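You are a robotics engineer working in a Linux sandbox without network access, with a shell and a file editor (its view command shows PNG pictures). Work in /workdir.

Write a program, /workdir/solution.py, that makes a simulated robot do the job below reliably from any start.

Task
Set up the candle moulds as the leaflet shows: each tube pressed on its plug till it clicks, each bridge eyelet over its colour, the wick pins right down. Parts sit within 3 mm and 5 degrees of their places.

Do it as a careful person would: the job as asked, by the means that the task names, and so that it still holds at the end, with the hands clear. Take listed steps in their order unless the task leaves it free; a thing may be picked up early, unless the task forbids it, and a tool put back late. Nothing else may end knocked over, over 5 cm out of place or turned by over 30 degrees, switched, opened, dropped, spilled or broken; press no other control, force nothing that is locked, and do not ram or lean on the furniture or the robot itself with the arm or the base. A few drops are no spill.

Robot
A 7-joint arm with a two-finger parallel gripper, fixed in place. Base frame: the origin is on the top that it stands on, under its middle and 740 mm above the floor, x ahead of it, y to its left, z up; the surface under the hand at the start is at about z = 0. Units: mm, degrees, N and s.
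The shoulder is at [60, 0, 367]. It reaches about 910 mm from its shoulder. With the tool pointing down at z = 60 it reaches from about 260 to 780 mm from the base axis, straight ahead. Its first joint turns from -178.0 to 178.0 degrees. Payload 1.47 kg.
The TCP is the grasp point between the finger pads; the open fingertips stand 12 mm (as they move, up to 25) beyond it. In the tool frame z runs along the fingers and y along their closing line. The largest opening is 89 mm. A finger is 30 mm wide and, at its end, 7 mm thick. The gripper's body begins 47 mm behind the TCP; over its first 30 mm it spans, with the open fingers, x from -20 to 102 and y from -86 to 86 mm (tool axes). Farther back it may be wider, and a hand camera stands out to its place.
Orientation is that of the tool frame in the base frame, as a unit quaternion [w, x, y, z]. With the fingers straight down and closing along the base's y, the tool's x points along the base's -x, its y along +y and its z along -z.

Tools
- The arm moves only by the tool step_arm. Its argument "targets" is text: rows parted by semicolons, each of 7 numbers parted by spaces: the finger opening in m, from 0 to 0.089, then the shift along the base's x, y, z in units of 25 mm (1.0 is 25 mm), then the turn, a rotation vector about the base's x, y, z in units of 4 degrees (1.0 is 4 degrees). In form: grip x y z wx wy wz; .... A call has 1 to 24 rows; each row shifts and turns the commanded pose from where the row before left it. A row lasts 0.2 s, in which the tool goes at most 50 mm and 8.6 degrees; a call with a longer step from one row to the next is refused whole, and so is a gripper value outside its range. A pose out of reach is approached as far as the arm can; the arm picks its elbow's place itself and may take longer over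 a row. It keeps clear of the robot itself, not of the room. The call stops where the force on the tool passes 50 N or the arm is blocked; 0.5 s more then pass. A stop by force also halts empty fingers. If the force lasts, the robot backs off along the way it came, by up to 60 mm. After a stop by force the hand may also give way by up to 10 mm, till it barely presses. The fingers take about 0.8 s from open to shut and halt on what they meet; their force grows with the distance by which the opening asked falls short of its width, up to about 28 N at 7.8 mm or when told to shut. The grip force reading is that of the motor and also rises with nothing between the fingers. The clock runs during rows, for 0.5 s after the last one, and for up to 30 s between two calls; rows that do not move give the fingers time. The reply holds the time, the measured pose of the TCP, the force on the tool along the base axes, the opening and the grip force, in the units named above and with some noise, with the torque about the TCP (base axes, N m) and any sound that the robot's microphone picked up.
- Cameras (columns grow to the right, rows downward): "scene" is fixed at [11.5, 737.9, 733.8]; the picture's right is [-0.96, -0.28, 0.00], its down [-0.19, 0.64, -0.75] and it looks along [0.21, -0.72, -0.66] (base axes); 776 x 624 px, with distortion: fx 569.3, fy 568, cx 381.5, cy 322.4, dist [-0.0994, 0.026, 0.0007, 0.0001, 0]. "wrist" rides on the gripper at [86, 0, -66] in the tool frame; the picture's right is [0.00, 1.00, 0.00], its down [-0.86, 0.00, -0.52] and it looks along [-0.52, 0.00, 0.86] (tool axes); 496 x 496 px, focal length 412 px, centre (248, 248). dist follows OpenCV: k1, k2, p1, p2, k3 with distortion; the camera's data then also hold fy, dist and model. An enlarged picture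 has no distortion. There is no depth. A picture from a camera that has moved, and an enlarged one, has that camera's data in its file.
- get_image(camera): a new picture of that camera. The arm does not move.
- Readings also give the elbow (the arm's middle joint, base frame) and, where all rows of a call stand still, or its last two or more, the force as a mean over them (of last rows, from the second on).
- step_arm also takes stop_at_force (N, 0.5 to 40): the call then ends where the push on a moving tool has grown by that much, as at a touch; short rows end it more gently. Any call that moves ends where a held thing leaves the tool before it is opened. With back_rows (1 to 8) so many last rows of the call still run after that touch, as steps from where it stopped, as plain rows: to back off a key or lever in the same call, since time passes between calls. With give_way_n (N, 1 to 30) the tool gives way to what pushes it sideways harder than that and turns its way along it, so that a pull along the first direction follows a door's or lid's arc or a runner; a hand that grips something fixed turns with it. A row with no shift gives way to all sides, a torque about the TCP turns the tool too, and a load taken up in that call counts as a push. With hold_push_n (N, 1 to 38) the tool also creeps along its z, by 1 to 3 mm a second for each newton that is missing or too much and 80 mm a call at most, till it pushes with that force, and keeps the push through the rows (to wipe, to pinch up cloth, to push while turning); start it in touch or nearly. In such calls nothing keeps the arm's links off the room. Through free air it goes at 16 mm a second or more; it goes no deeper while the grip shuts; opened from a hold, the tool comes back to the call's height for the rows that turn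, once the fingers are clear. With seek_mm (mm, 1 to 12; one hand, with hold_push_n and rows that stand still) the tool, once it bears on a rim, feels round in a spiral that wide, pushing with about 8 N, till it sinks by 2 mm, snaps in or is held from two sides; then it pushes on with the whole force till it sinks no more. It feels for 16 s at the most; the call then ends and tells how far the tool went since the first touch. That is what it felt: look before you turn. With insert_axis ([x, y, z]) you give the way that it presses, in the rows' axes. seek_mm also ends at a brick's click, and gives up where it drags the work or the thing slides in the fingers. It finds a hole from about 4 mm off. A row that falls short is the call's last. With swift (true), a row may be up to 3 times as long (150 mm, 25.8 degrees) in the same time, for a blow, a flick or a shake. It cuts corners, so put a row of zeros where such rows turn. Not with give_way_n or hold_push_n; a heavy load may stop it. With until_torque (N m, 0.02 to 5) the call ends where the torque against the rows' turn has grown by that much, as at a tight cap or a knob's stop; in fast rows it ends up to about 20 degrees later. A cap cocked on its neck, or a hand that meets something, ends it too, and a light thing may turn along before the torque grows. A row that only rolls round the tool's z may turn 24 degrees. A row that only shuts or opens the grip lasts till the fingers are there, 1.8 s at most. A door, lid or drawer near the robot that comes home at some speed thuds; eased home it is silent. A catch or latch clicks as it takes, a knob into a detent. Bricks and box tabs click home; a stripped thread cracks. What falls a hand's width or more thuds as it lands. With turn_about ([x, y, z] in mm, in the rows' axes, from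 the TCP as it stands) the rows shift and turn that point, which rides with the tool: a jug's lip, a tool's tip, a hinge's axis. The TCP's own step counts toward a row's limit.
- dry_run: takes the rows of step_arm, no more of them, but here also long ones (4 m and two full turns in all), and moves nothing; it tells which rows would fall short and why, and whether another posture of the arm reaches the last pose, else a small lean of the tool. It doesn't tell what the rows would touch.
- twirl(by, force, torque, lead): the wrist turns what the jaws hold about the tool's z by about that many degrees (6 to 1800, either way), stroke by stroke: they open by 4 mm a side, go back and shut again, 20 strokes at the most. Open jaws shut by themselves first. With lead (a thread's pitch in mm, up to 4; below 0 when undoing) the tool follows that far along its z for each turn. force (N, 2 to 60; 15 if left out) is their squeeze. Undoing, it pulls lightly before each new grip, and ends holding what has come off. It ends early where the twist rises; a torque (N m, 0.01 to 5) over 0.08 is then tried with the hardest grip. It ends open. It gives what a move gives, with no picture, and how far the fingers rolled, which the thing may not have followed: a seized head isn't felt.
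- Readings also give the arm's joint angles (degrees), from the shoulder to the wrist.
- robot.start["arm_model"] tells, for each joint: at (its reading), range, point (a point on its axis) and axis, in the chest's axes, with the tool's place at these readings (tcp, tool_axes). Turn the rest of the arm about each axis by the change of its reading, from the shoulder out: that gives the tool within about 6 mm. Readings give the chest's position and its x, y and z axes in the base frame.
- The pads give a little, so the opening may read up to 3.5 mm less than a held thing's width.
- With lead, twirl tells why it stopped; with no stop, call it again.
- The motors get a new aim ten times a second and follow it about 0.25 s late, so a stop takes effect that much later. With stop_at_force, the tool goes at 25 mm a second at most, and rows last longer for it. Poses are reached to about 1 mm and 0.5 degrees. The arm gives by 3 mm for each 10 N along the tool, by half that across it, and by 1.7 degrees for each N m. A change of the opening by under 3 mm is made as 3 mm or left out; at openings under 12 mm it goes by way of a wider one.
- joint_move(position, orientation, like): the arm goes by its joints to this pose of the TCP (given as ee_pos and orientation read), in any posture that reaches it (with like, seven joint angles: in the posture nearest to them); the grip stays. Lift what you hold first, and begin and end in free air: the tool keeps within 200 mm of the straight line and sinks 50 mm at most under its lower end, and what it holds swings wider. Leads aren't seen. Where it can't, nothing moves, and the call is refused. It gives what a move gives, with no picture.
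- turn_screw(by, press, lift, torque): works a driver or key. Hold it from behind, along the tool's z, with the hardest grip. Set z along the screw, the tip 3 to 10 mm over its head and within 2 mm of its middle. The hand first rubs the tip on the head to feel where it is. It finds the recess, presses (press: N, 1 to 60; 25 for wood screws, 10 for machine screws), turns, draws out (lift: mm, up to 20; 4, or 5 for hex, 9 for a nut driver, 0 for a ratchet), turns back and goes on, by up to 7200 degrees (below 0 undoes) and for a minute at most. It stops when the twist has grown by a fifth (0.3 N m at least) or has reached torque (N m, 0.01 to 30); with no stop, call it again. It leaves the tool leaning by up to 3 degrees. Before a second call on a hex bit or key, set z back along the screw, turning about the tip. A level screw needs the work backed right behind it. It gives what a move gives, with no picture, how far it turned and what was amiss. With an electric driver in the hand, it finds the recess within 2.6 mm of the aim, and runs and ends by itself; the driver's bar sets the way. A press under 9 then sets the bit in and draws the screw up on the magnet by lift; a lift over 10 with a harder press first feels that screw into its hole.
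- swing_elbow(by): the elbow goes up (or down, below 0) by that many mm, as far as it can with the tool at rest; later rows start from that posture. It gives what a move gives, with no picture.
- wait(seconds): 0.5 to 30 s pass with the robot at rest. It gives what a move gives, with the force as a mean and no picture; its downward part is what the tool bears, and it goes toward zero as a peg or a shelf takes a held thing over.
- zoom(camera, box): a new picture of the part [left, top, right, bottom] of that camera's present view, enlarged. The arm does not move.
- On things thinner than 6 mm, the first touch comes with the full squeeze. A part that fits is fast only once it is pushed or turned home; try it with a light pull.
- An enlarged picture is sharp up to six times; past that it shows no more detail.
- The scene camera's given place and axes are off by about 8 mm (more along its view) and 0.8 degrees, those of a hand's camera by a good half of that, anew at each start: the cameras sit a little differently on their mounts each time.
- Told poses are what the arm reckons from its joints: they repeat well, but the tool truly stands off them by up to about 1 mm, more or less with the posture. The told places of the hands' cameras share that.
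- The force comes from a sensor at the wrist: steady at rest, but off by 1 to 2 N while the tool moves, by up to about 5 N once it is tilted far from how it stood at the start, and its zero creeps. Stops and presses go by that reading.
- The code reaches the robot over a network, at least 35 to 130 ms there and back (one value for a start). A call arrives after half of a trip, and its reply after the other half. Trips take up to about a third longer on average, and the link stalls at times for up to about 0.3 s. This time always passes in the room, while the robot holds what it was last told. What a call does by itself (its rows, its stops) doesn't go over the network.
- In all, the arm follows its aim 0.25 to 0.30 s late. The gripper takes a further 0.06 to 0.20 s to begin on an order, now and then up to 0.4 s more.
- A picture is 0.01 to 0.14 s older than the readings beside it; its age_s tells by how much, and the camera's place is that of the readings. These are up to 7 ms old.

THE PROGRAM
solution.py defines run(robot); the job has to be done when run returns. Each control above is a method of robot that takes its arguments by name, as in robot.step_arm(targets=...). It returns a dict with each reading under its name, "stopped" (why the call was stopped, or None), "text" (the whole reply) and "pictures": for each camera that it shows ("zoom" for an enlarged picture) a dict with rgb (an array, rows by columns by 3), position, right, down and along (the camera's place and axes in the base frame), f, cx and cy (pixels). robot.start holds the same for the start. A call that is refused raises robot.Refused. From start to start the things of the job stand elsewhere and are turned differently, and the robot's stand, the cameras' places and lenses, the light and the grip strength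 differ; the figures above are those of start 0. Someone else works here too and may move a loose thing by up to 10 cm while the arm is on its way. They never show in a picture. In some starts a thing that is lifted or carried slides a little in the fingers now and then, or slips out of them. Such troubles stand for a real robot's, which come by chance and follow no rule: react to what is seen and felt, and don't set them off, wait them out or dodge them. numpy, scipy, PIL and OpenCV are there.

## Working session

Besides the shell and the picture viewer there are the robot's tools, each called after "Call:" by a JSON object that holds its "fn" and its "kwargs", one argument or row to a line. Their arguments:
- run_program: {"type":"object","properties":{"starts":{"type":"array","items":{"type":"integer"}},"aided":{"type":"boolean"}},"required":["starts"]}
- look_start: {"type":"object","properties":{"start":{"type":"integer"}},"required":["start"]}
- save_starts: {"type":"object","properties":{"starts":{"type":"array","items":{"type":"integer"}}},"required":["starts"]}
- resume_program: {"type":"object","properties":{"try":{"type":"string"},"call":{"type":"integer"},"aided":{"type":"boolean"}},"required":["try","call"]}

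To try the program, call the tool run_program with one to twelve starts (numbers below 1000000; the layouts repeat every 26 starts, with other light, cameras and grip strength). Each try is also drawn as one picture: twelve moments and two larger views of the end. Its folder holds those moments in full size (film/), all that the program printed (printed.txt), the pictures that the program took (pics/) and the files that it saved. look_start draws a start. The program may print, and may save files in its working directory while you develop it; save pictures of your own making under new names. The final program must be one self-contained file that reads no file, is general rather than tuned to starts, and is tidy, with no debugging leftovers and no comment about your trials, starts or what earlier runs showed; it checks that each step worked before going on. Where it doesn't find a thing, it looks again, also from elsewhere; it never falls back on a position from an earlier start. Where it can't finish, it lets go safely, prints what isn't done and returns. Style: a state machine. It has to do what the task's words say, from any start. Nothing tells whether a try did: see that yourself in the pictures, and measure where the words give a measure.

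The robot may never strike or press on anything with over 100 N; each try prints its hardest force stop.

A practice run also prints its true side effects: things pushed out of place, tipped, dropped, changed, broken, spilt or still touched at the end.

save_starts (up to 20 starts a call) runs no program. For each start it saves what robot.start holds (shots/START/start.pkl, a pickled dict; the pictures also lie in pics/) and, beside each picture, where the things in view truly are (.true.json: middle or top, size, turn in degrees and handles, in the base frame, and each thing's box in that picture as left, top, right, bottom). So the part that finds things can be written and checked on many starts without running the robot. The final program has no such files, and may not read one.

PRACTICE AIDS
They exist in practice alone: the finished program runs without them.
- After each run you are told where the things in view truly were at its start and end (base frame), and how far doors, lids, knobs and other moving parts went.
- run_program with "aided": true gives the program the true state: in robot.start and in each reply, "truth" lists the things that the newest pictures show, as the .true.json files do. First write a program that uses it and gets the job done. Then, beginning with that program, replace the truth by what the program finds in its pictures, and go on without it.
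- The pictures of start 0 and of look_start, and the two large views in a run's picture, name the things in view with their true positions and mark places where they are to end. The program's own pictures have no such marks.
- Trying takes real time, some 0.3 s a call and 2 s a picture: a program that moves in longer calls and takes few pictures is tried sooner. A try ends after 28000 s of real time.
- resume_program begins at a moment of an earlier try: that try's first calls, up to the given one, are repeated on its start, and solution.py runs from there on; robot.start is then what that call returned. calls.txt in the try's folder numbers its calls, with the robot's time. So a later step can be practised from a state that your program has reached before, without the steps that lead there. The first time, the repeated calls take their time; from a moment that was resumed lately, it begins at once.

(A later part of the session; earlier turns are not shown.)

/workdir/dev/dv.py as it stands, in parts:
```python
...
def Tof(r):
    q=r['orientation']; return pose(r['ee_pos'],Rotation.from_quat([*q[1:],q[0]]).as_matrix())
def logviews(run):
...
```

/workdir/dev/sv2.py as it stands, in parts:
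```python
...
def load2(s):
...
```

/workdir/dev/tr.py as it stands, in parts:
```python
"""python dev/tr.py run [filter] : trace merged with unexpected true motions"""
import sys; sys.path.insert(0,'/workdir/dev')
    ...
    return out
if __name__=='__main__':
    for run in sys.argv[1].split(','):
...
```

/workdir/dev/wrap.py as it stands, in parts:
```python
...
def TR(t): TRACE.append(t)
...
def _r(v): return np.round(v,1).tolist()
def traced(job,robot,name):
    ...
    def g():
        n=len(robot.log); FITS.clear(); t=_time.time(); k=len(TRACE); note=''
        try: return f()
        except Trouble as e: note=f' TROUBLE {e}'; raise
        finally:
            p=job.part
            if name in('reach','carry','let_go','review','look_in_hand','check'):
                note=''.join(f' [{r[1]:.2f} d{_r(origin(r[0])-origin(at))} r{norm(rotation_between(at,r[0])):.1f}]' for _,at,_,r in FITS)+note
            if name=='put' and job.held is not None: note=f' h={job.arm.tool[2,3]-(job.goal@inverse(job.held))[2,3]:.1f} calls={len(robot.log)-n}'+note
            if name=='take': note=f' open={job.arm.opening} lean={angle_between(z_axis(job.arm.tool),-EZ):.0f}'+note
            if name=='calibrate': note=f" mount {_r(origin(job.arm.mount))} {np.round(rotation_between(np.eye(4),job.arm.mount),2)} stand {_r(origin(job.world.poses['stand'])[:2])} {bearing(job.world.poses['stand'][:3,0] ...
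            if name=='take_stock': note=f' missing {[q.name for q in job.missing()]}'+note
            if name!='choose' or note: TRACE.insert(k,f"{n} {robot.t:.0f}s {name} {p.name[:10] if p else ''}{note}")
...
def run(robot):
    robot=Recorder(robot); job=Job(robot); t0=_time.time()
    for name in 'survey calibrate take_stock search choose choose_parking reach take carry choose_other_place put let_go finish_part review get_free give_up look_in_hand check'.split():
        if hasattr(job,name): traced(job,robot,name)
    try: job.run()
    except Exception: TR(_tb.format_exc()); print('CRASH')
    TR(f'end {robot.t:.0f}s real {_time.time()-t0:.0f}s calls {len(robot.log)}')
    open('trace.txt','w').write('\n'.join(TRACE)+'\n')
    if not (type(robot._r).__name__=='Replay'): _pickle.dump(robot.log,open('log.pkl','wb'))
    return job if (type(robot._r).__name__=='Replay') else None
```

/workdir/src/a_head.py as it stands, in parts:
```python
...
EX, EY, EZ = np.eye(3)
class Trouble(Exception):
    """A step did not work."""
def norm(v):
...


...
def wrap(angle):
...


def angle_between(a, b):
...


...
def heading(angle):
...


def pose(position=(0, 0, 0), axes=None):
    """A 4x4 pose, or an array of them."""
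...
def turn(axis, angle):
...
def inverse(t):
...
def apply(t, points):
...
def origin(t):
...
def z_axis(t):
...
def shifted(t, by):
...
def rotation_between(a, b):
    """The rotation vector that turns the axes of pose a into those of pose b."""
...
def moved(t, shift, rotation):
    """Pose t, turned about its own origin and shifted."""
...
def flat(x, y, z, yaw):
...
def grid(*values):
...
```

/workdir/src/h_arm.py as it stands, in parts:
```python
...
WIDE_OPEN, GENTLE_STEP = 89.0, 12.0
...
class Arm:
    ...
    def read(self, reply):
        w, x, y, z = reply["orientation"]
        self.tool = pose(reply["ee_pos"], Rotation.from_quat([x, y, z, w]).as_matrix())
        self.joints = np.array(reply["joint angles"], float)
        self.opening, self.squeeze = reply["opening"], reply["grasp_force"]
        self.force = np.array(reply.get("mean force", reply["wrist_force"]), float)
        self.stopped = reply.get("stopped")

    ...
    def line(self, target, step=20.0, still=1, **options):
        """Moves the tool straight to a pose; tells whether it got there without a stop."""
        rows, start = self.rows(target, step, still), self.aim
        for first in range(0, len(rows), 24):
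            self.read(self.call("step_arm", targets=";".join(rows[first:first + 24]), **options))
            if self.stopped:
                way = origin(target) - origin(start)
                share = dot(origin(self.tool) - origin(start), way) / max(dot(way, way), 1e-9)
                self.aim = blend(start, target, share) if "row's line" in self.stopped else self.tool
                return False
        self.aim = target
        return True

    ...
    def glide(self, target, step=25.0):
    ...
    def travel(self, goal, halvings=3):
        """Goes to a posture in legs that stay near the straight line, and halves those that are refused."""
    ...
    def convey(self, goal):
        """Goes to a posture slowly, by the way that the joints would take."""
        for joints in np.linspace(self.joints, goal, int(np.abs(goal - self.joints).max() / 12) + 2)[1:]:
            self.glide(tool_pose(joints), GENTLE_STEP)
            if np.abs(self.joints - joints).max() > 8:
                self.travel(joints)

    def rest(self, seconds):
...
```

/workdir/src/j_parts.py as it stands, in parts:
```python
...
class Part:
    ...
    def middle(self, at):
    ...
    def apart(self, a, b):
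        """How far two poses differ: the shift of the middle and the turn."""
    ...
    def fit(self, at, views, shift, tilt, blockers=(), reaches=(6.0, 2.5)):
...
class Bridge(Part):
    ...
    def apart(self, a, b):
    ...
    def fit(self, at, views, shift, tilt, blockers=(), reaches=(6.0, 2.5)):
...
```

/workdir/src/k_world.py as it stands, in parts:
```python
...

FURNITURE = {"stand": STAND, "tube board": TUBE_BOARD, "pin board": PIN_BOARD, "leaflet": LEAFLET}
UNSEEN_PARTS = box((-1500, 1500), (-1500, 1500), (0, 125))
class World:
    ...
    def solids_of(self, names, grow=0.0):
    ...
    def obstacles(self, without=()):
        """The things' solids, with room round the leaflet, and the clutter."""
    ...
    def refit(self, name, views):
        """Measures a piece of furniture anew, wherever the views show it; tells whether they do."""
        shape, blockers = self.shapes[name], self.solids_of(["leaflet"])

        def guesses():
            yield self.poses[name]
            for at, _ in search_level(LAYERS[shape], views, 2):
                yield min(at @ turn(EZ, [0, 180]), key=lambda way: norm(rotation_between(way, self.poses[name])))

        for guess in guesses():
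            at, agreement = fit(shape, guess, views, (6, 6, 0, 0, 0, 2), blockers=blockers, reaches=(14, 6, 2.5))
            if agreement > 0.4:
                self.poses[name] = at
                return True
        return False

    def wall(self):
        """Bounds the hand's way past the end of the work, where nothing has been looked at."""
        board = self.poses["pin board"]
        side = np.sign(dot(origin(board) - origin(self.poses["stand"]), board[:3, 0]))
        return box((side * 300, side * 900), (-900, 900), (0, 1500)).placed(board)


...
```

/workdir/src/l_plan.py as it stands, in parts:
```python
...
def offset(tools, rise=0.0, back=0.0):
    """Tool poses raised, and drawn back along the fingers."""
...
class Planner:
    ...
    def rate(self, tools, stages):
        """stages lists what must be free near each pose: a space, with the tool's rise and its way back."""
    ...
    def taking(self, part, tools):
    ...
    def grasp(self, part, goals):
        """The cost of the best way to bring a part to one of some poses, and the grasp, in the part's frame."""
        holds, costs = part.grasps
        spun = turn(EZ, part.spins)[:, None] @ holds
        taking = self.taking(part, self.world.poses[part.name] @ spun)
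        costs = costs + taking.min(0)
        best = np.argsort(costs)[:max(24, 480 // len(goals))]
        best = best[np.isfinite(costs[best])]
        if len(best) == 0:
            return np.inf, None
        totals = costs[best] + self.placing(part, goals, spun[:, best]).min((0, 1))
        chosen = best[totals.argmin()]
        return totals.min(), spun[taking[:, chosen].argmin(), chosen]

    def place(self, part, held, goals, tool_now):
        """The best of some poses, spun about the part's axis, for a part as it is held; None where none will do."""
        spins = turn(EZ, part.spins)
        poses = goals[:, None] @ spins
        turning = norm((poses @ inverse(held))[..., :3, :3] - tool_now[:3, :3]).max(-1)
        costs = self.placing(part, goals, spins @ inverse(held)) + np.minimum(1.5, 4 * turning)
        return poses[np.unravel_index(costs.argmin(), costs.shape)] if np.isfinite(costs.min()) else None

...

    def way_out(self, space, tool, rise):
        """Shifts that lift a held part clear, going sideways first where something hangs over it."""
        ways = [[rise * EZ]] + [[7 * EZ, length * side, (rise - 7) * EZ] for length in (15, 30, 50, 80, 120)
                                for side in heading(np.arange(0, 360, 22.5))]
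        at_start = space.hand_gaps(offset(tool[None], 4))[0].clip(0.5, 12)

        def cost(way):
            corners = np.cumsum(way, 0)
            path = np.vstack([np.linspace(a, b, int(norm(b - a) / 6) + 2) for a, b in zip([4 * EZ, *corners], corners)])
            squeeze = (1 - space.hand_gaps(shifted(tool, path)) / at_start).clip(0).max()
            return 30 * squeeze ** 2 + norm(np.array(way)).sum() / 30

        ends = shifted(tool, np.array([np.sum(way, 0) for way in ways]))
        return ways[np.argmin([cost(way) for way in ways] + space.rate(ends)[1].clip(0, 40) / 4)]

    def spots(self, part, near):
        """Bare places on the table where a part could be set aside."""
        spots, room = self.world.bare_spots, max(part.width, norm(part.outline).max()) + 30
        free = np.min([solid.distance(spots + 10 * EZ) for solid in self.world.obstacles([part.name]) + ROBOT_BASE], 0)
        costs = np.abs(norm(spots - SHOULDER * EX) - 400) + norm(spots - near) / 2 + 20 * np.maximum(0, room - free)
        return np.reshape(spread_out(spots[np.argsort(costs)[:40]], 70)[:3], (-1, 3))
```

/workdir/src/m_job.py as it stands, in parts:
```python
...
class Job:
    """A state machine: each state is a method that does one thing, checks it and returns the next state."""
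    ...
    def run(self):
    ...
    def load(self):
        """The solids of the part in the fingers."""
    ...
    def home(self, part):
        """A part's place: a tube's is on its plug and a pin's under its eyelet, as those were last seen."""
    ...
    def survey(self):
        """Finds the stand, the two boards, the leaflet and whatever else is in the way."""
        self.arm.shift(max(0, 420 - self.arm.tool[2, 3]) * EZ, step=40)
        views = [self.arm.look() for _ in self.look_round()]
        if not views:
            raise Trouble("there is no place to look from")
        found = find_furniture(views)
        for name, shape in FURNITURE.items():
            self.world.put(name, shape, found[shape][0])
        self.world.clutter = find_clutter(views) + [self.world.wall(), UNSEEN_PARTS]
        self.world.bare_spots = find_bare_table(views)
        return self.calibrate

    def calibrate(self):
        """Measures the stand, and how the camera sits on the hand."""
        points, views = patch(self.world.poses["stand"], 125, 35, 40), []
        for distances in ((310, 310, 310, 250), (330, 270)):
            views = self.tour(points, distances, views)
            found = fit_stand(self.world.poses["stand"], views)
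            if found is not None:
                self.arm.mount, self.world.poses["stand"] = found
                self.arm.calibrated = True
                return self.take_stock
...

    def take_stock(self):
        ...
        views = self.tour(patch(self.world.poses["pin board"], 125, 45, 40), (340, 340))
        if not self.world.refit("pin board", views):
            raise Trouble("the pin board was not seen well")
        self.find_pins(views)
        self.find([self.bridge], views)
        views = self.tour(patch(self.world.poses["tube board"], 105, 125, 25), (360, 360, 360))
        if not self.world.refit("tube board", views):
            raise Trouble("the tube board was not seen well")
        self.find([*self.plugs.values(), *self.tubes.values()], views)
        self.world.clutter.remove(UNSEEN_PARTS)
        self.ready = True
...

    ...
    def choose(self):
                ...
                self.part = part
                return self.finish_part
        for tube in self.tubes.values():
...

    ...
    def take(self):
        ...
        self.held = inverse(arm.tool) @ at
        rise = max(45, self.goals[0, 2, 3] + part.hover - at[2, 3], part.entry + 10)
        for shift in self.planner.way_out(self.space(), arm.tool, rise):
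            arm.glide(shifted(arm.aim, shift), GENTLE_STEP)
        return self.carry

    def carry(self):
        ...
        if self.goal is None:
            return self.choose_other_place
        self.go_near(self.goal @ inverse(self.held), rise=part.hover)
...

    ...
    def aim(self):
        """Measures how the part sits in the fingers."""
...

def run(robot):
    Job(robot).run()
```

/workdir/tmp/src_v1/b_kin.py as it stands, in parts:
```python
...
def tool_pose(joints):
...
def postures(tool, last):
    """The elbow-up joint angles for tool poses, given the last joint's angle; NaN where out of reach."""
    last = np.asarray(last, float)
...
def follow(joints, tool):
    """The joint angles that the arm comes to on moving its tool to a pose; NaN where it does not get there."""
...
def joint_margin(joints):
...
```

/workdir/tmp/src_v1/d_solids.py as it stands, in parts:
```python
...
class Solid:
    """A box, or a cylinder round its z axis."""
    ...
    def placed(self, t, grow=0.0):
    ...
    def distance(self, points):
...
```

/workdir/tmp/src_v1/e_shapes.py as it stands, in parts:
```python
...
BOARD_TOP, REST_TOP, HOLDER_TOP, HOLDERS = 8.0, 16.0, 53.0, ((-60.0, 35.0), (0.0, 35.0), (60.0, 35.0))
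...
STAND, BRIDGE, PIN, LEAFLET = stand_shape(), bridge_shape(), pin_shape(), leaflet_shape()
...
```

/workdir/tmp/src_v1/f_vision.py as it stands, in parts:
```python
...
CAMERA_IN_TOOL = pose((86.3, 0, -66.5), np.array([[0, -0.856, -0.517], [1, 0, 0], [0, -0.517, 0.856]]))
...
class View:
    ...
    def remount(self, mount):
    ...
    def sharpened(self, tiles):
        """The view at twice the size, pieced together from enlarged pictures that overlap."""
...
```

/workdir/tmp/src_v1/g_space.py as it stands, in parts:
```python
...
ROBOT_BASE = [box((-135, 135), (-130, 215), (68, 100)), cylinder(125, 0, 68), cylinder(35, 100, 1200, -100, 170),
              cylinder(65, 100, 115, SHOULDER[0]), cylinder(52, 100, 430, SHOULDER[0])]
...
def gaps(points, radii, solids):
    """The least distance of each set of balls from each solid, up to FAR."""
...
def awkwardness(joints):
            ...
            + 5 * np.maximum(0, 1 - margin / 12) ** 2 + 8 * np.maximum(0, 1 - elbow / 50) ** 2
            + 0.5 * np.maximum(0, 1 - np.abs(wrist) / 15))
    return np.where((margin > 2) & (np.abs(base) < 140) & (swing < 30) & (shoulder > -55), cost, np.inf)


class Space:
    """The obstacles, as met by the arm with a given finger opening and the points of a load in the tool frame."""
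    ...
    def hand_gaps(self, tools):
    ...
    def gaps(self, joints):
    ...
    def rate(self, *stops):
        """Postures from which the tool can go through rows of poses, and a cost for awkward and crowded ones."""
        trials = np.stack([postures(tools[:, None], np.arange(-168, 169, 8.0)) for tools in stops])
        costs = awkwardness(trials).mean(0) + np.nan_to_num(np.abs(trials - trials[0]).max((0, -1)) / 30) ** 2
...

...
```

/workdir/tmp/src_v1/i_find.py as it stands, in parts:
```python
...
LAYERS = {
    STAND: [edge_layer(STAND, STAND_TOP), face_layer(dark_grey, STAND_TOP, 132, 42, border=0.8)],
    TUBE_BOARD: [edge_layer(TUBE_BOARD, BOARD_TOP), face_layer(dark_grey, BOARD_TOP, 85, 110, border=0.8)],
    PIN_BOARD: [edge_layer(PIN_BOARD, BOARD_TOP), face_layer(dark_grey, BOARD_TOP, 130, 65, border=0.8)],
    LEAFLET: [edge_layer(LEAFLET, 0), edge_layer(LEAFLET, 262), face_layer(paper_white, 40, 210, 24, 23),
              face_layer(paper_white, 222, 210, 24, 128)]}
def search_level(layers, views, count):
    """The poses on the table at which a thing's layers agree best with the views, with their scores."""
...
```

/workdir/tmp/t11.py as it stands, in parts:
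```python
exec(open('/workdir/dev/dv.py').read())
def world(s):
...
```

```bash
cd /workdir && cat > dev/sim.py <<'E'
"""kinematic stand-in: python dev/sim.py layouts...  (perception = truth)"""
exec(open('/workdir/dev/dv.py').read())
class Fake:
    class Refused(Exception): pass
    def __init__(s,n):
        P,C=pickle.load(open(f'/workdir/tmp/parts{n}.pkl','rb')); s.P=P; s.C=[Solid(f,h,False) for f,h in C]
        s.q=np.array([54.6,-10.5,5.7,132.9,1.2,57.6,-120.5]); s.aim=tool_pose(s.q); s.open=89.; s.held=None; s.t=0; s.out=[]; s.start=s.reply(); s.top=0
    def reply(s,**k):
        T=tool_pose(s.q); x,y,z,w=Rotation.from_matrix(T[:3,:3]).as_quat()
        return dict({'ee_pos':origin(T),'orientation':[w,x,y,z],'joint angles':s.q,'opening':s.open,'grasp_force':28*(s.held is not None),'wrist_force':[0,0,0],'stopped':None},**k)
    def solids(s,skip=()):
        return [(n,so.placed(at)) for n,at in s.P.items() if n not in skip and n in s.S for so in s.S[n].solids]+[('clutter',c) for c in s.C]
    def check(s):
        T=tool_pose(s.q); load=()
        if s.held: s.P[s.held[0].name]=T@s.held[1]; s.top=max(s.top,s.held[0].middle(T@s.held[1])[2])
        so=s.solids([s.job.part.name] if s.job.part and (s.held or s.state in('finish_part','take','let_go')) else [])
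        g=Space([x[1] for x in so],s.open).gaps(s.q[None])[0]
        if g.min()<-0.5:
            m='HIT:%s@%s'%((['table']+['base']*len(ROBOT_BASE)+[x[0] for x in so])[g.argmin()],s.state)
            if m not in s.out: s.out.append(m)
    def wait(s,seconds): s.t+=seconds; return s.reply()
    def joint_move(s,position,orientation,like):
        for q in np.linspace(s.q,like,5)[1:]: s.q=q; s.check()
        s.t+=2; s.aim=tool_pose(s.q); return s.reply()
    def step_arm(s,targets,stop_at_force=None):
        rows=np.array([r.split() for r in targets.split(';')],float); s.t+=.5+.2*len(rows); g=rows[0,0]*1000; T=tool_pose(s.q)
        if s.held and g>s.held[0].width:
            p=s.held[0]; s.held=None
            if s.job.state_parking: pass
            else: s.P[p.name]=shifted(s.P[p.name],(p.home[2,3]+1.8*isinstance(p,Tube)-s.P[p.name][2,3])*EZ)
        if not s.held:
            s.open=g; p=s.job.part
            if s.state=='take' and g<p.width: s.held=(p,inverse(T)@s.P[p.name]); s.open=p.width-.5
        for i,r in enumerate(rows):
            s.aim=moved(s.aim,r[1:4]*25,r[4:]*4)
            if stop_at_force and s.state=='put' and (s.aim@s.held[1])[2,3]<s.job.goal[2,3]+.5: s.q=follow(s.q,s.aim); s.check(); return s.reply(stopped="row's line")
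            if stop_at_force and s.state=='finish_part' and s.aim[2,3]<s.job.target[2,3]:
                p=s.job.part; s.P[p.name][2,3]=p.home[2,3]; s.q=follow(s.q,s.aim); return s.reply(stopped="row's line",heard='snap')
            if i%3==2 or i==len(rows)-1:
                q=follow(s.q,s.aim)
                if not joint_margin(q)>-2: s.aim=tool_pose(s.q); return s.reply(stopped='out of reach')
                s.q=q; s.check()
        return s.reply()
def simulate(n,hook=None):
    R=Fake(n); J=R.job=Job(R); R.S=dict(FURNITURE,**{p.name:p.shape for p in J.parts}); R.state=''; G=globals()
    for p,(x,y) in zip(J.pins.values(),HOLDERS): R.P[p.name]=R.P['pin board']@pose((x,y,8))
    class V:
        def __init__(v,*a): v.pose=J.arm.tool@CAMERA_IN_TOOL; v.screens=[]; v.eye=origin(v.pose)
        def shows(v,p,border=0): return angle_between(p-v.eye,z_axis(v.pose))<30
    J.arm.look=J.arm.look_sharp=J.arm.look_at=V
    G['find_furniture']=lambda v:{sh:(R.P[k],1) for k,sh in FURNITURE.items()}; G['find_clutter']=lambda v:list(R.C); G['fit_stand']=lambda a,v:(np.eye(4),a)
    x,y=grid(np.arange(0,620,30),np.arange(-330,480,30)); B=np.column_stack([x,y,0*x]); B=B[np.min([s.distance(B+EZ) for s in [s for _,s in R.solids()]+ROBOT_BASE],0)>55]
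    G['find_bare_table']=lambda v:B
    G['fit']=lambda sh,at,*a,**k:(R.P[R.held[0].name] if R.held and sh is R.held[0].shape else at,1.)
    for p in J.parts:
        p.confirm=lambda at,*a,p=p:R.P[p.name].copy() if p.name in R.P and (p.apart(at,R.P[p.name])<9).all() else None
        p.recognise=lambda v,w,p=p:R.P.get(p.name); p.patches=lambda *a:[]
    def wrap_(name):
        f=getattr(J,name)
        def g():
            R.state=name; J.state_parking=J.parking; p=J.part
            if hook: hook(R,J,name)
            if name=='take':
                T=J.world.poses[p.name]@J.grasp; R.top=0
                R.out.append('%s%s%s%.0f/%.0f'%('PARK-'*J.parking,p.name[0],p.name.split()[-1][0],J.cost,angle_between(z_axis(T),-EZ)))
            if name=='let_go' and R.top>p.home[2,3]+p.hover+p.length/2+70: R.out[-1]+='^%d'%R.top
            if name in('search','choose_other_place'): R.out.append(name.upper())
            try: return f()
            except (Trouble,ValueError) as e:
                R.out.append(f'[{name}: {e}]')
                if not isinstance(e,Trouble): import traceback; traceback.print_exc()
                raise
        setattr(J,name,g)
    for k in 'survey calibrate take_stock search inspect choose reach take carry choose_other_place aim put let_go finish_part get_free finish'.split(): wrap_(k)
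    b=J.begin
    def begin(p,plan): J.cost=plan.cost; return b(p,plan)
    J.begin=begin; G['print']=lambda m,*a,**k:R.out.append(m) if not m.startswith(('Setback','The c')) else None
    t=time.time(); J.run(); del G['print']
    print(n,' '.join(R.out),f'{R.t:.0f}s cpu{time.time()-t:.0f}',flush=True); return R,J
if __name__=='__main__':
    for n in map(int,sys.argv[1:]): simulate(n)
E
export OMP_NUM_THREADS=1 OPENBLAS_NUM_THREADS=1; (timeout 560 python dev/sim.py 0 2 3 5 10 12 > tmp/o1 2>&1 &  timeout 560 python dev/sim.py 13 14 16 21 23 25 > tmp/o2 2>&1; wait); cut -c1-900 tmp/o1 tmp/o2 | tail -40
```

```text
0 tp18/1 yp18/1 rp22/20^170 yt5/0 tt15/45 [carry: the arm stopped on its way: out of reach]^402 rt15/15^259 bb24/15 [take: the hand met something on its way to the bridge] SEARCH bb25/1 pm8/0 pm9/0 pm11/0 634s cpu37
2 rp18/0^171 yp19/1^171 tp26/0 rt3/0^209 yt5/15^208 tt6/15 bb33/15 HIT:table@carry HIT:table@put^305 HIT:table@let_go pm9/0 pm11/0 HIT:base@take pm13/15 568s cpu36
3 rp17/1 yp18/1^170 tp21/18 yt3/0 tt3/0^187 rt17/15^209 bb25/15 pm10/0 HIT:base@take pm12/15 pm12/15 543s cpu31
5 PARK-tt10/33 tp18/1 yp20/2 rp26/0^220 tt4/0 rt17/15^258 yt25/45 bb22/15 pm8/0 HIT:base@carry HIT:base@put pm9/0 pm11/0 614s cpu33
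10 yp17/1 tp17/0 rp20/1 tt3/0 rt4/0 yt12/30 bb21/15 pm7/0 pm8/0 pm9/0 520s cpu28
12 rp17/2^170 tp19/1 yp19/1^170 yt13/30^209 rt15/16^209 tt29/24^394 bb22/15 HIT:pin for the teal mould@take pm9/0 pm9/0 pm13/15 HIT:base@take HIT:base@carry 608s cpu33
13 tp17/1 yp17/0^220 rp19/16 yt5/15 tt25/15^208 rt30/21^259 bb23/0 pm7/0 pm8/0 pm12/15 559s cpu32
14 tp19/1 yp21/1 PARK-rp30/27 rp20/0 yt13/45^209 tt19/45^254 [finish_part: there is no free way for the arm] rt21/15^209 bb21/15 pm9/0 pm9/0 pm10/0 667s cpu40
16 SEARCH PARK-rt12/29^224 yp18/1 rp20/1^171 tp20/1 rt3/0 tt14/30^294 yt18/45^209 bb28/0 pm9/0 HIT:base@carry HIT:base@put pm10/0 pm11/0 694s cpu37
21 rp17/0 yp17/0 tp19/14^170 rt3/0 yt12/30 tt15/45 bb32/15 pm12/15 HIT:base@take pm12/15 pm12/15 510s cpu27
23 tp22/12 yp23/0 rp39/0 [carry: the arm stopped on its way: out of reach] yt6/15 rt17/15^208 tt21/15^208 HIT:stand@finish_part bb20/15 pm8/0 HIT:base@carry pm9/0 pm11/0 629s cpu34
25 SEARCH tp17/1 yp17/0 rp21/28 yt14/15 rt14/15 PARK-tt10/15 tt14/15^209 bb25/15 pm9/0 HIT:base@take pm12/15 pm13/15 594s cpu29
```

```bash
cd /workdir && python - <<'E'
def sub(f,a,b):
    s=open(f).read(); assert s.count(a)==1,(f,a,s.count(a)); open(f,'w').write(s.replace(a,b))
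sub('dev/sim.py','''            if m not in s.out: s.out.append(m)
''','''            if m not in s.out:
                s.out.append(m)
                if os.environ.get('V'): s.out.append('(%.1f #%d hand%.1f q%s tcp%s)'%(g.min(),g.argmin(),Space([x[1] for x in so],s.open).hand_gaps(T[None]).min(),s.q.astype(int).tolist(),origin(T).astype(int).tolist()))
''')
sub('dev/sim.py','''s.aim=tool_pose(s.q); return s.reply(stopped='out of reach')''','''s.aim=tool_pose(s.q); s.out.append('(%s->%s)'%(s.q.round().tolist(),q.round().tolist())); return s.reply(stopped='out of reach')''')
E
export OMP_NUM_THREADS=1 OPENBLAS_NUM_THREADS=1 V=1; (timeout 560 python dev/sim.py 0 2 3 5 > tmp/o1 2>&1 &  timeout 560 python dev/sim.py 12 23 16 > tmp/o2 2>&1; wait); sed -E 's/ [a-z]{2}[0-9]+\/[0-9]+(\^[0-9]+)?//g; s/\.0\b//g' tmp/o1 tmp/o2 | cut -c1-700
```

```text
0 ([35, 20, 11, 103, 82, -9, -16]->[nan, nan, nan, nan, nan, nan, nan]) [carry: the arm stopped on its way: out of reach]^402 ([-32, 8, -35, 159, 20, 30, -176]->[-33, 12, -32, 159, 26, 28, -181]) [take: the hand met something on its way to the bridge] SEARCH 634s cpu38
2 HIT:table@carry (-1.9 #0 hand60 q[-59, -31, 45, 156, -133, -56, -118] tcp[265, 81, 240]) HIT:table@put (-0.7 #0 hand17.8 q[-67, -8, 57, 161, -130, -29, -125] tcp[266, 81, 149])^305 HIT:table@let_go (-4.7 #0 hand4.3 q[-69, 0, 61, 161, -135, -22, -121] tcp[266, 81, 133]) HIT:base@take (-1.2 #3 hand60 q[-29, -49, -14, 170, -12, 59, -31] tcp[225, -150, 239]) 568s cpu36
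3 HIT:base@take (-0.9 #3 hand60 q[-26, -51, -3, 167, -2, 63, -7] tcp[252, -109, 263]) 543s cpu32
5 PARK-tt10/33 HIT:base@carry (-4.5 #3 hand60 q[-27, -44, 12, 163, 10, 60, 35] tcp[298, -63, 263]) HIT:base@put (-4.5 #3 hand60 q[-27, -44, 12, 163, 10, 60, 35] tcp[298, -63, 263]) 614s cpu34
12 HIT:pin for the teal mould@take (-2 #28 hand-2 q[-115, 12, 6, 162, 14, 19, 12] tcp[-5, -224, 49]) HIT:base@take (-12.1 #3 hand60 q[-71, -36, 1, 162, -1, 69, -8] tcp[121, -191, 240]) HIT:base@carry (-8 #3 hand60 q[-67, -37, 5, 157, 2, 73, -4] tcp[155, -188, 265]) 608s cpu35
23 ([-15, 6, 41, 161, 90, -11, -30]->[nan, nan, nan, nan, nan, nan, nan]) [carry: the arm stopped on its way: out of reach] HIT:stand@finish_part (-0.6 #9 hand-0.6 q[-58, 55, 0, 91, 15, 106, -170] tcp[289, -228, 107]) HIT:base@carry (-4.4 #3 hand60 q[-43, -39, 5, 161, 4, 57, 33] tcp[270, -159, 263]) 629s cpu35
16 SEARCH PARK-rt12/29^224 HIT:base@carry (-1.5 #3 hand60 q[-26, -46, 6, 164, 5, 61, 52] tcp[283, -84, 263]) HIT:base@put (-1.5 #3 hand60 q[-26, -46, 6, 164, 5, 61, 52] tcp[283, -84, 263]) 694s cpu39
```

```bash
cd /workdir && python - <<'E'
def sub(f,a,b):
    s=open(f).read(); assert s.count(a)==1,(f,a,s.count(a)); open(f,'w').write(s.replace(a,b))
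sub('src/h_arm.py','''            self.glide(tool_pose(joints), GENTLE_STEP)
            if np.abs(self.joints - joints).max() > 8:
                self.travel(joints)
''','''            way = follow(self.joints, tool_pose(joints))
            if joint_margin(way) > 3 and np.abs(way - joints).max() < 12:
                self.glide(tool_pose(joints), GENTLE_STEP)
            if np.abs(self.joints - joints).max() > 4:
                self.travel(joints)
''')
sub('src/g_space.py','np.arange(-168, 169, 8.0)','np.arange(-160, 161, 8.0)')
s=open('src/l_plan.py').read()
i=s.index('    def way_out('); j=s.index('    def spots(')
s=s[:i]+'''    def way_out(self, part, at, tool):
        """The cost and the shifts of lifting a part clear, going sideways first where something hangs over it."""
        others, outline = self.world.solids([part.name]), apply(at, part.outline)
        clear = [rise for rise in (45, 60, 105) if gaps(outline + rise * EZ, 0 * outline[:, 0], others).min() > 8]
        rise = min(clear, default=45)
        space = Space(self.world.obstacles([part.name]), part.width, apply(inverse(tool), outline))
        at_start = space.hand_gaps(offset(tool[None], 4))[0]

        def cost(way):
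            corners = np.cumsum(way, 0)
            path = np.vstack([np.linspace(a, b, int(norm(b - a) / 6) + 2) for a, b in zip([4 * EZ, *corners], corners)])
            squeeze = ((at_start.clip(None, 12) - space.hand_gaps(shifted(tool, path))) / at_start.clip(3, 12)).max()
            return 30 * max(squeeze, 0) ** 2 + (norm(np.array(way)).sum() - rise) / 30

        ways = [[rise * EZ]]
        if cost(ways[0]) > 2:
            ways += [[7 * EZ, length * side, (rise - 7) * EZ] for length in (15, 30, 50, 80, 120)
                     for side in heading(np.arange(0, 360, 22.5))]
        ends = shifted(tool, np.array([np.sum(way, 0) for way in ways]))
        costs = [cost(way) for way in ways] + space.rate(np.broadcast_to(tool, ends.shape), ends)[1].clip(0, 60) / 3
        return costs.min(), ways[costs.argmin()]

'''+s[j:]
i=s.index('        chosen = best[totals.argmin()]'); j=s.index('    def place(')
s=s[:i]+'''        at, found = self.world.poses[part.name], (np.inf, None)
        for total, hold in zip(np.sort(totals)[:20], best[np.argsort(totals)]):
            if total + 2 < found[0]:
                grasp = spun[taking[:, hold].argmin(), hold]
                found = min(found, (total + self.way_out(part, at, at @ grasp)[0], grasp), key=lambda pair: pair[0])
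        return found

'''+s[j:]
open('src/l_plan.py','w').write(s)
sub('src/m_job.py','''        rise = max(45, self.goals[0, 2, 3] + part.hover - at[2, 3], part.entry + 10)
        for shift in self.planner.way_out(self.space(), arm.tool, rise):
''','''        for shift in self.planner.way_out(part, at, arm.tool)[1]:
''')
sub('dev/sim.py','''            if name=='let_go' and''','''            if name=='take' and len(w:=J.planner.way_out(p,J.world.poses[p.name],T)[1])>1: R.out[-1]+='>%d'%norm(w[1])
            if name=='let_go' and''')
E
export OMP_NUM_THREADS=1 OPENBLAS_NUM_THREADS=1 V=1; (timeout 570 python dev/sim.py 0 2 3 5 10 12 > tmp/o1 2>&1 &  timeout 570 python dev/sim.py 13 14 16 21 23 25 > tmp/o2 2>&1; wait); sed -E 's/ [a-z]{2}[12]?[0-9]\/[0-9]+(\^[12][0-9]+)?( |$)/ /g; s/ [a-z]{2}[12]?[0-9]\/[0-9]+(\^[12][0-9]+)?( |$)/ /g; s/\.0\b//g' tmp/o1 tmp/o2 | cut -c1-600
```

```text
0 yt5/0 ([40, 20, 5, 103, 86, -7, -18]->[nan, nan, nan, nan, nan, nan, nan]) [carry: the arm stopped on its way: out of reach]^402 bb26/15>14 622s cpu35
2 rt3/0^209 bb36/15>14 HIT:table@carry (-0.9 #0 hand60 q[-58, -30, 44, 156, -134, -55, -117] tcp[265, 81, 240]) HIT:table@put (-0.8 #0 hand9.3 q[-65, -4, 56, 161, -133, -25, -123] tcp[266, 81, 141])^273 HIT:table@let_go (-2.1 #0 hand4.4 q[-66, 0, 57, 161, -135, -22, -121] tcp[266, 81, 133]) 598s cpu34
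3 yt3/0 bb36/15>49^302 572s cpu33
5 PARK-tt11/33 tt4/0 pm8/0 667s cpu31
10 tt3/0 pm8/0 566s cpu27
12 yt13/30^209 tt31/24^259 bb31/1>80 657s cpu33
13 yt5/15^208 rt33/21^259 pm12/15 584s cpu31
14 PARK-rp32/27>14 tt20/45^456 pm9/0 726s cpu37
16 SEARCH PARK-rt12/29^224 rt3/0 tt27/21>15^209 bb35/15>30 759s cpu38
21 rt3/0 bb35/30>50 541s cpu25
23 rp43/0 rt20/15>15^208 HIT:stand@finish_part (-0.6 #9 hand-0.6 q[-71, 57, 16, 92, 7, 104, -161] tcp[289, -228, 107]) pm11/0 663s cpu32
25 SEARCH yt15/15 PARK-tt13/15>15 pm12/15 632s cpu27
```

```bash
cd /workdir && python - <<'E'
def sub(f,a,b):
    s=open(f).read(); assert s.count(a)==1,(f,a,s.count(a)); open(f,'w').write(s.replace(a,b))
sub('src/g_space.py','''            + 0.5 * np.maximum(0, 1 - np.abs(wrist) / 15))''','''            + (0.5 + 6 * np.sin(np.radians(twist)) ** 2) * np.maximum(0, 1 - np.abs(wrist) / 20))''')
E
cat > tmp/t12.py <<'E'
exec(open('/workdir/dev/sv2.py').read())
for s in map(int,sys.argv[1:]):
    D,tr=load2(s); P,C=pickle.load(open(f'tmp/parts{s}.pkl','rb')); M=np.load(f'tmp/cal{s}.npy'); M=M[0] if M.shape[0]==2 else M; o=''
    for name in ('stand','tube board','pin board'):
        V=[t[0].sharpened(t[1:]) for t in D[name]]
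        for v in V: v.remount(M)
        bl=[x.placed(P['leaflet']) for x in LEAFLET.solids]
        for d in ((0,0,0,0),(5,-4,0,1),(30,20,0,5),(0,90,0,0),(90,0,0,0)):
            g=P[name]@flat(*d); at,a=fit(FURNITURE[name],g,V,(6,6,0,0,0,2),blockers=bl,reaches=(14,6,2.5)); o+=' %.2f'%a+('' if norm(origin(at)-origin(P[name]))<2.5 else '*')
        c=search_level(LAYERS[FURNITURE[name]],V,2); o+=' s%.0f |'%min(norm(origin(x[0])-origin(P[name])) for x in c)
    print(s,o,flush=True)
E
export OMP_NUM_THREADS=1 OPENBLAS_NUM_THREADS=1; (python tmp/t12.py 0 2 3 5 10 12 > tmp/o1 2>&1 & python tmp/t12.py 13 14 16 21 23 25 > tmp/o2 2>&1; wait); cat tmp/o1 tmp/o2 | tail -20
```

```text
0  0.88 0.88 0.14* 0.21* 0.29* s2 | 0.82 0.82 0.20* 0.36* 0.32* s2 | 0.71 0.77 0.22* 0.22* 0.47* s1 |
2  0.85 0.85 0.15* 0.21* 0.26* s1 | 0.86 0.86 0.17* 0.44* 0.29* s2 | 0.83 0.83 0.18* 0.20* 0.50* s1 |
3  0.73 0.72 0.15* 0.19* 0.21* s1 | 0.74 0.74 0.21* 0.38* 0.27* s1 | 0.78 0.78 0.23* 0.20* 0.52* s2 |
5  0.78 0.78 0.15* 0.24* 0.25* s2 | 0.69 0.68 0.19* 0.42* 0.29* s1 | 0.62 0.62 0.26* 0.25* 0.44* s1 |
10  0.82 0.82 0.14* 0.22* 0.26* s2 | 0.81 0.81 0.15* 0.38* 0.23* s1 | 0.88 0.88 0.24* 0.22* 0.50* s0 |
12  0.75 0.75 0.22* 0.19* 0.33* s1 | 0.62 0.62 0.19* 0.27* 0.31* s3 | 0.81 0.81 0.23* 0.22* 0.50* s2 |
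13  0.81 0.81 0.16* 0.20* 0.26* s1 | 0.82 0.82 0.17* 0.41* 0.32* s0 | 0.81 0.81 0.34* 0.27* 0.44* s1 |
14  0.85 0.84 0.18* 0.23* 0.30* s2 | 0.76 0.76 0.26* 0.40* 0.28* s2 | 0.80 0.71 0.28* 0.32* 0.46* s1 |
16  0.85 0.85 0.16* 0.22* 0.26* s2 | 0.57 0.57 0.15* 0.28* 0.37* s1 | 0.82 0.82 0.18* 0.20* 0.50* s2 |
21  0.82 0.82 0.17* 0.22* 0.31* s1 | 0.71 0.71 0.22* 0.39* 0.28* s2 | 0.89 0.89 0.28* 0.26* 0.57* s1 |
23  0.84 0.84 0.18* 0.24* 0.33* s1 | 0.81 0.81 0.23* 0.46* 0.29* s3 | 0.93 0.93 0.26* 0.32* 0.64* s1 |
25  0.91 0.91 0.17* 0.17* 0.27* s1 | 0.84 0.84 0.17* 0.44* 0.27* s2 | 0.79 0.78 0.22* 0.22* 0.48* s1 |
```

```bash
cd /workdir && python - <<'E'
def sub(f,a,b):
    s=open(f).read(); assert s.count(a)==1,(f,a,s.count(a)); open(f,'w').write(s.replace(a,b))
s=open('src/k_world.py').read()
i=s.index('        shape, blockers = self.shapes[name], self.solids_of(["leaflet"])'); j=s.index('    def wall(')
s=s[:i]+'''        shape, before, blockers = self.shapes[name], self.poses[name], self.solids_of(["leaflet"])

        def fit_near(guess):
            guess = min(guess @ turn(EZ, [0, 180]), key=lambda way: norm(rotation_between(way, before)))
            return fit(shape, guess, views, (6, 6, 0, 0, 0, 2), blockers=blockers, reaches=(14, 6, 2.5))

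        fits = [fit_near(before)]
        if fits[0][1] < 0.7:
            fits += [fit_near(guess) for guess, _ in search_level(LAYERS[shape], views, 2)]
        at, agreement = max(fits, key=lambda found: found[1])
        if agreement > 0.48:
            self.poses[name] = at
        return agreement > 0.48

'''+s[j:]
open('src/k_world.py','w').write(s)
sub('src/m_job.py','''        if not self.world.refit("pin board", views):
            raise Trouble("the pin board was not seen well")
''','''        self.world.refit("pin board", views)
''')
sub('src/m_job.py','''        if not self.world.refit("tube board", views):
            raise Trouble("the tube board was not seen well")
''','''        self.world.refit("tube board", views)
''')
sub('dev/wrap.py',"if name in('reach','carry','let_go','review','look_in_hand','check'):","if name in('reach','carry','aim','let_go','inspect','finish_part'):")
sub('dev/wrap.py',"'survey calibrate take_stock search choose choose_parking reach take carry choose_other_place put let_go finish_part review get_free give_up look_in_hand check'","'survey calibrate take_stock search inspect choose reach take carry choose_other_place aim put let_go finish_part get_free finish'")
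sub('dev/wrap.py',"except Trouble as e: note=f' TROUBLE {e}'; raise","except Trouble as e: note=f' TROUBLE {e}'; raise\n        except ValueError: note=' TROUBLE '+_tb.format_exc(); raise")
sub('dev/wrap.py',"if name=='take': note=f' open","if name=='take': note=' park'*job.parking+f' open")
sub('dev/wrap.py',"note=''.join(f' [{r[1]:.2f} d{_r(origin(r[0])-origin(at))} r{norm(rotation_between(at,r[0])):.1f}]' for _,at,_,r in FITS)+note","note=note+''.join(f' [{r[1]:.2f} d{_r(origin(r[0])-origin(at))} r{norm(rotation_between(at,r[0])):.1f}]'.replace(', ',',') for _,at,_,r in FITS)")
sub('dev/wrap.py',"    TR(f'end ","    TR('FINAL '+final(robot.log))\n    TR(f'end ")
sub('dev/wrap.py',"def run(robot):",'''def final(log):
    """true end state relative to the stand, where the run is aided"""
    T={}; pins=[]
    for n,k,r in log:
        ts=r.get('truth',[])
        for t in ts: T[t['name']]=t
        if any(t['name']=='wick pin' for t in ts): pins=(pins+[t for t in ts if t['name']=='wick pin'])[-9:]
    if 'candle mould stand' not in T: return ''
    st=T['candle mould stand']; B=inverse(flat(*st['centre'][:2],0,st['yaw'])); o=''
    for names,z in ((['red mould plug','yellow mould plug','teal mould plug'],31),(['slim mould tube','middle mould tube','stout mould tube'],69),(['pin bridge'],113)):
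        for n,x in zip(names,(-70,-6,66) if len(names)>1 else (0,)):
            d=apply(B,np.array(T[n]['centre'],float))-(x,0,z) if n in T else np.full(3,99.)
            o+=f" {n[:3]}:{norm(d[:2]):.0f},{d[2]:.0f}"+(f"/{T[n]['tilt']}" if n in T and T[n]['tilt'] else '')
    for x in (-70,-6,66):
        d,t=min(((apply(B,np.array(t['centre'],float))-(x,0,81),t) for t in pins[::-1]),key=lambda e:norm(e[0])//4,default=(np.full(3,99.),{'tilt':0}))
        o+=f" pin:{norm(d[:2]):.0f},{d[2]:.0f}"+(f"/{t['tilt']}" if t['tilt'] else '')
    return o
def run(robot):''')
sub('dev/tr.py',"search|park|other|give|end|Error|File|review|\\[0\\.[0-6]|missing \\[.+\\]|secure","search|park|other|FINAL|^end|Error|File|inspect|\\[0\\.[0-5]|missing \\[.+\\]")
E
python dev/build.py dev/wrap.py; export OMP_NUM_THREADS=1; timeout 500 python dev/sim.py 0 | cut -c1-400
```

```text
2179 lines
0 tp18/1 yp19/1 rp25/20^171 yt5/0 tt15/45 ([40.0, 20.0, 5.0, 103.0, 86.0, -7.0, -18.0]->[nan, nan, nan, nan, nan, nan, nan]) [carry: the arm stopped on its way: out of reach]^402 rt17/15^258 bb26/15>14 pm8/0 pm9/0 pm12/0 622s cpu35
```

Call:
{"fn": "run_program", "kwargs": {
  "starts": [3,5],
  "aided": true
}}

```text
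start 3: the program ran to its end; ended at 1067 s after 834 calls; force stops 0; side effects: none; picture: runs/026_start3/film.png
truly, at the start (base frame, mm): candle mould stand middle [463.0, 18.0, 62.0], turned -135.0 degrees; red mould plug middle [591.0, 226.0, 19.0], turned -178.0 degrees; wick pin middle [252.0, -110.0, 63.0], turned -139.0 degrees; yellow mould plug middle [605.0, 121.0, 19.0], turned 62.0 degrees; wick pin middle [207.0, -149.0, 63.0], turned -139.0 degrees; teal mould plug middle [677.0, 89.0, 18.0], turned -32.0 degrees; wick pin middle [161.0, -188.0, 63.0], turned -139.0 degrees; pin bridge middle [162.0, -96.0, 21.0], turned -139.0 degrees; slim mould tube middle [571.0, 294.0, 24.0], turned -58.0 degrees; middle mould tube middle [661.0, 251.0, 43.0], turned -135.0 degrees; stout mould tube middle [714.0, 198.0, 43.0], turned -135.0 degrees; leaflet middle [633.0, -152.0, 133.0], turned -135.0 degrees; pin board middle [185.0, -122.0, 27.0], turned -139.0 degrees
truly, at the end (base frame, mm): candle mould stand middle [463.0, 18.0, 62.0], turned -135.0 degrees; red mould plug middle [513.0, 67.0, 31.0], turned -179.0 degrees; wick pin middle [513.0, 66.0, 80.0], turned -135.0 degrees; yellow mould plug middle [467.0, 21.0, 31.0], turned 62.0 degrees; wick pin middle [467.0, 21.0, 80.0], turned -87.0 degrees; teal mould plug middle [416.0, -30.0, 31.0], turned -167.0 degrees; wick pin middle [416.0, -30.0, 80.0], turned -135.0 degrees; pin bridge middle [463.0, 17.0, 113.0], turned -135.0 degrees; slim mould tube middle [513.0, 67.0, 69.0], turned 135.0 degrees; middle mould tube middle [467.0, 21.0, 69.0], turned -135.0 degrees; stout mould tube middle [416.0, -30.0, 69.0], turned -135.0 degrees; pin board middle [185.0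, -122.0, 27.0], turned -139.0 degrees; leaflet middle [633.0, -152.0, 133.0], turned -135.0 degrees; tube board middle [633.0, 216.0, 4.0], turned -135.0 degrees
Setback: the stand was not found
Setback: the stand was not found
Setback: the stand was not found
Setback: the stand was not found
Setback: the stand was not found
Setback: the stand was not found
Setback: the stand was not found
Setback: the stand was not found
Setback: the stand was not found
The candle moulds are set up.

start 5: the program ran to its end; ended at 4704 s after 5110 calls; force stops 0; side effects: cm tube1 on the floor; picture: runs/026_start5/film.png
truly, at the start (base frame, mm): candle mould stand middle [281.0, 0.0, 62.0], turned -74.0 degrees; wick pin middle [183.0, -246.0, 63.0], turned -83.0 degrees; yellow mould plug middle [240.0, 205.0, 19.0], turned -90.0 degrees; wick pin middle [190.0, -306.0, 63.0], turned -83.0 degrees; teal mould plug middle [315.0, 205.0, 19.0], turned -90.0 degrees; wick pin middle [198.0, -366.0, 63.0], turned -83.0 degrees; pin bridge middle [121.0, -314.0, 21.0], turned -83.0 degrees; middle mould tube middle [224.0, 289.0, 28.0], turned -172.0 degrees; stout mould tube middle [355.0, 289.0, 32.0], turned 43.0 degrees; pin board middle [156.0, -309.0, 27.0], turned -83.0 degrees; teal t-shirt middle [390.0, -513.0, 30.0], its own corners (two of the hem, then the upper outer ends) [[336.0, -529.0, 1.0], [349.0, -467.0, 1.0], [372.0, -417.0, 1.0], [435.0, -531.0, 1.0]], the middle of its top edge [378.0, -462.0, 33.0], 21% lying open
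truly, at the end (base frame, mm): candle mould stand middle [281.0, 0.0, 62.0], turned -74.0 degrees; red mould plug middle [263.0, 67.0, 31.0], turned -10.0 degrees; wick pin middle [183.0, -246.0, 63.0], turned -83.0 degrees; yellow mould plug middle [279.0, 5.0, 31.0], turned -96.0 degrees; wick pin middle [190.0, -306.0, 63.0], turned -83.0 degrees; teal mould plug middle [298.0, -64.0, 31.0], turned 160.0 degrees; wick pin middle [198.0, -366.0, 63.0], turned -83.0 degrees; pin bridge middle [121.0, -314.0, 21.0], turned -83.0 degrees; slim mould tube middle [263.0, 67.0, 69.0], turned 116.0 degrees; stout mould tube middle [-29.0, 389.0, 35.0], turned 106.0 degrees; green linen box middle [210.0, 520.0, 35.0], turned -90.0 degrees; tube board middle [245.0, 250.0, 4.0], turned -90.0 degrees
Setback: the teal tube is not where it should be
Setback: the yellow tube is not where it should be
Setback: the arm stopped on its way: stopped in row 5: the held thing left the tool; the commanded pose is now the measured one
Setback: the teal tube is not where it should be
Setback: the teal tube is not where it should be
Setback: the teal tube is not where it should be
Setback: the teal tube is not where it should be
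Setback: the teal tube is not where it should be
Setback: the teal tube is not where it should be
Setback: the teal tube is not where it should be
Setback: the teal tube is not where it should be
Not done: yellow tube, teal tube, bridge, pin for the red mould, pin for the yellow mould, pin for the teal mould.
```

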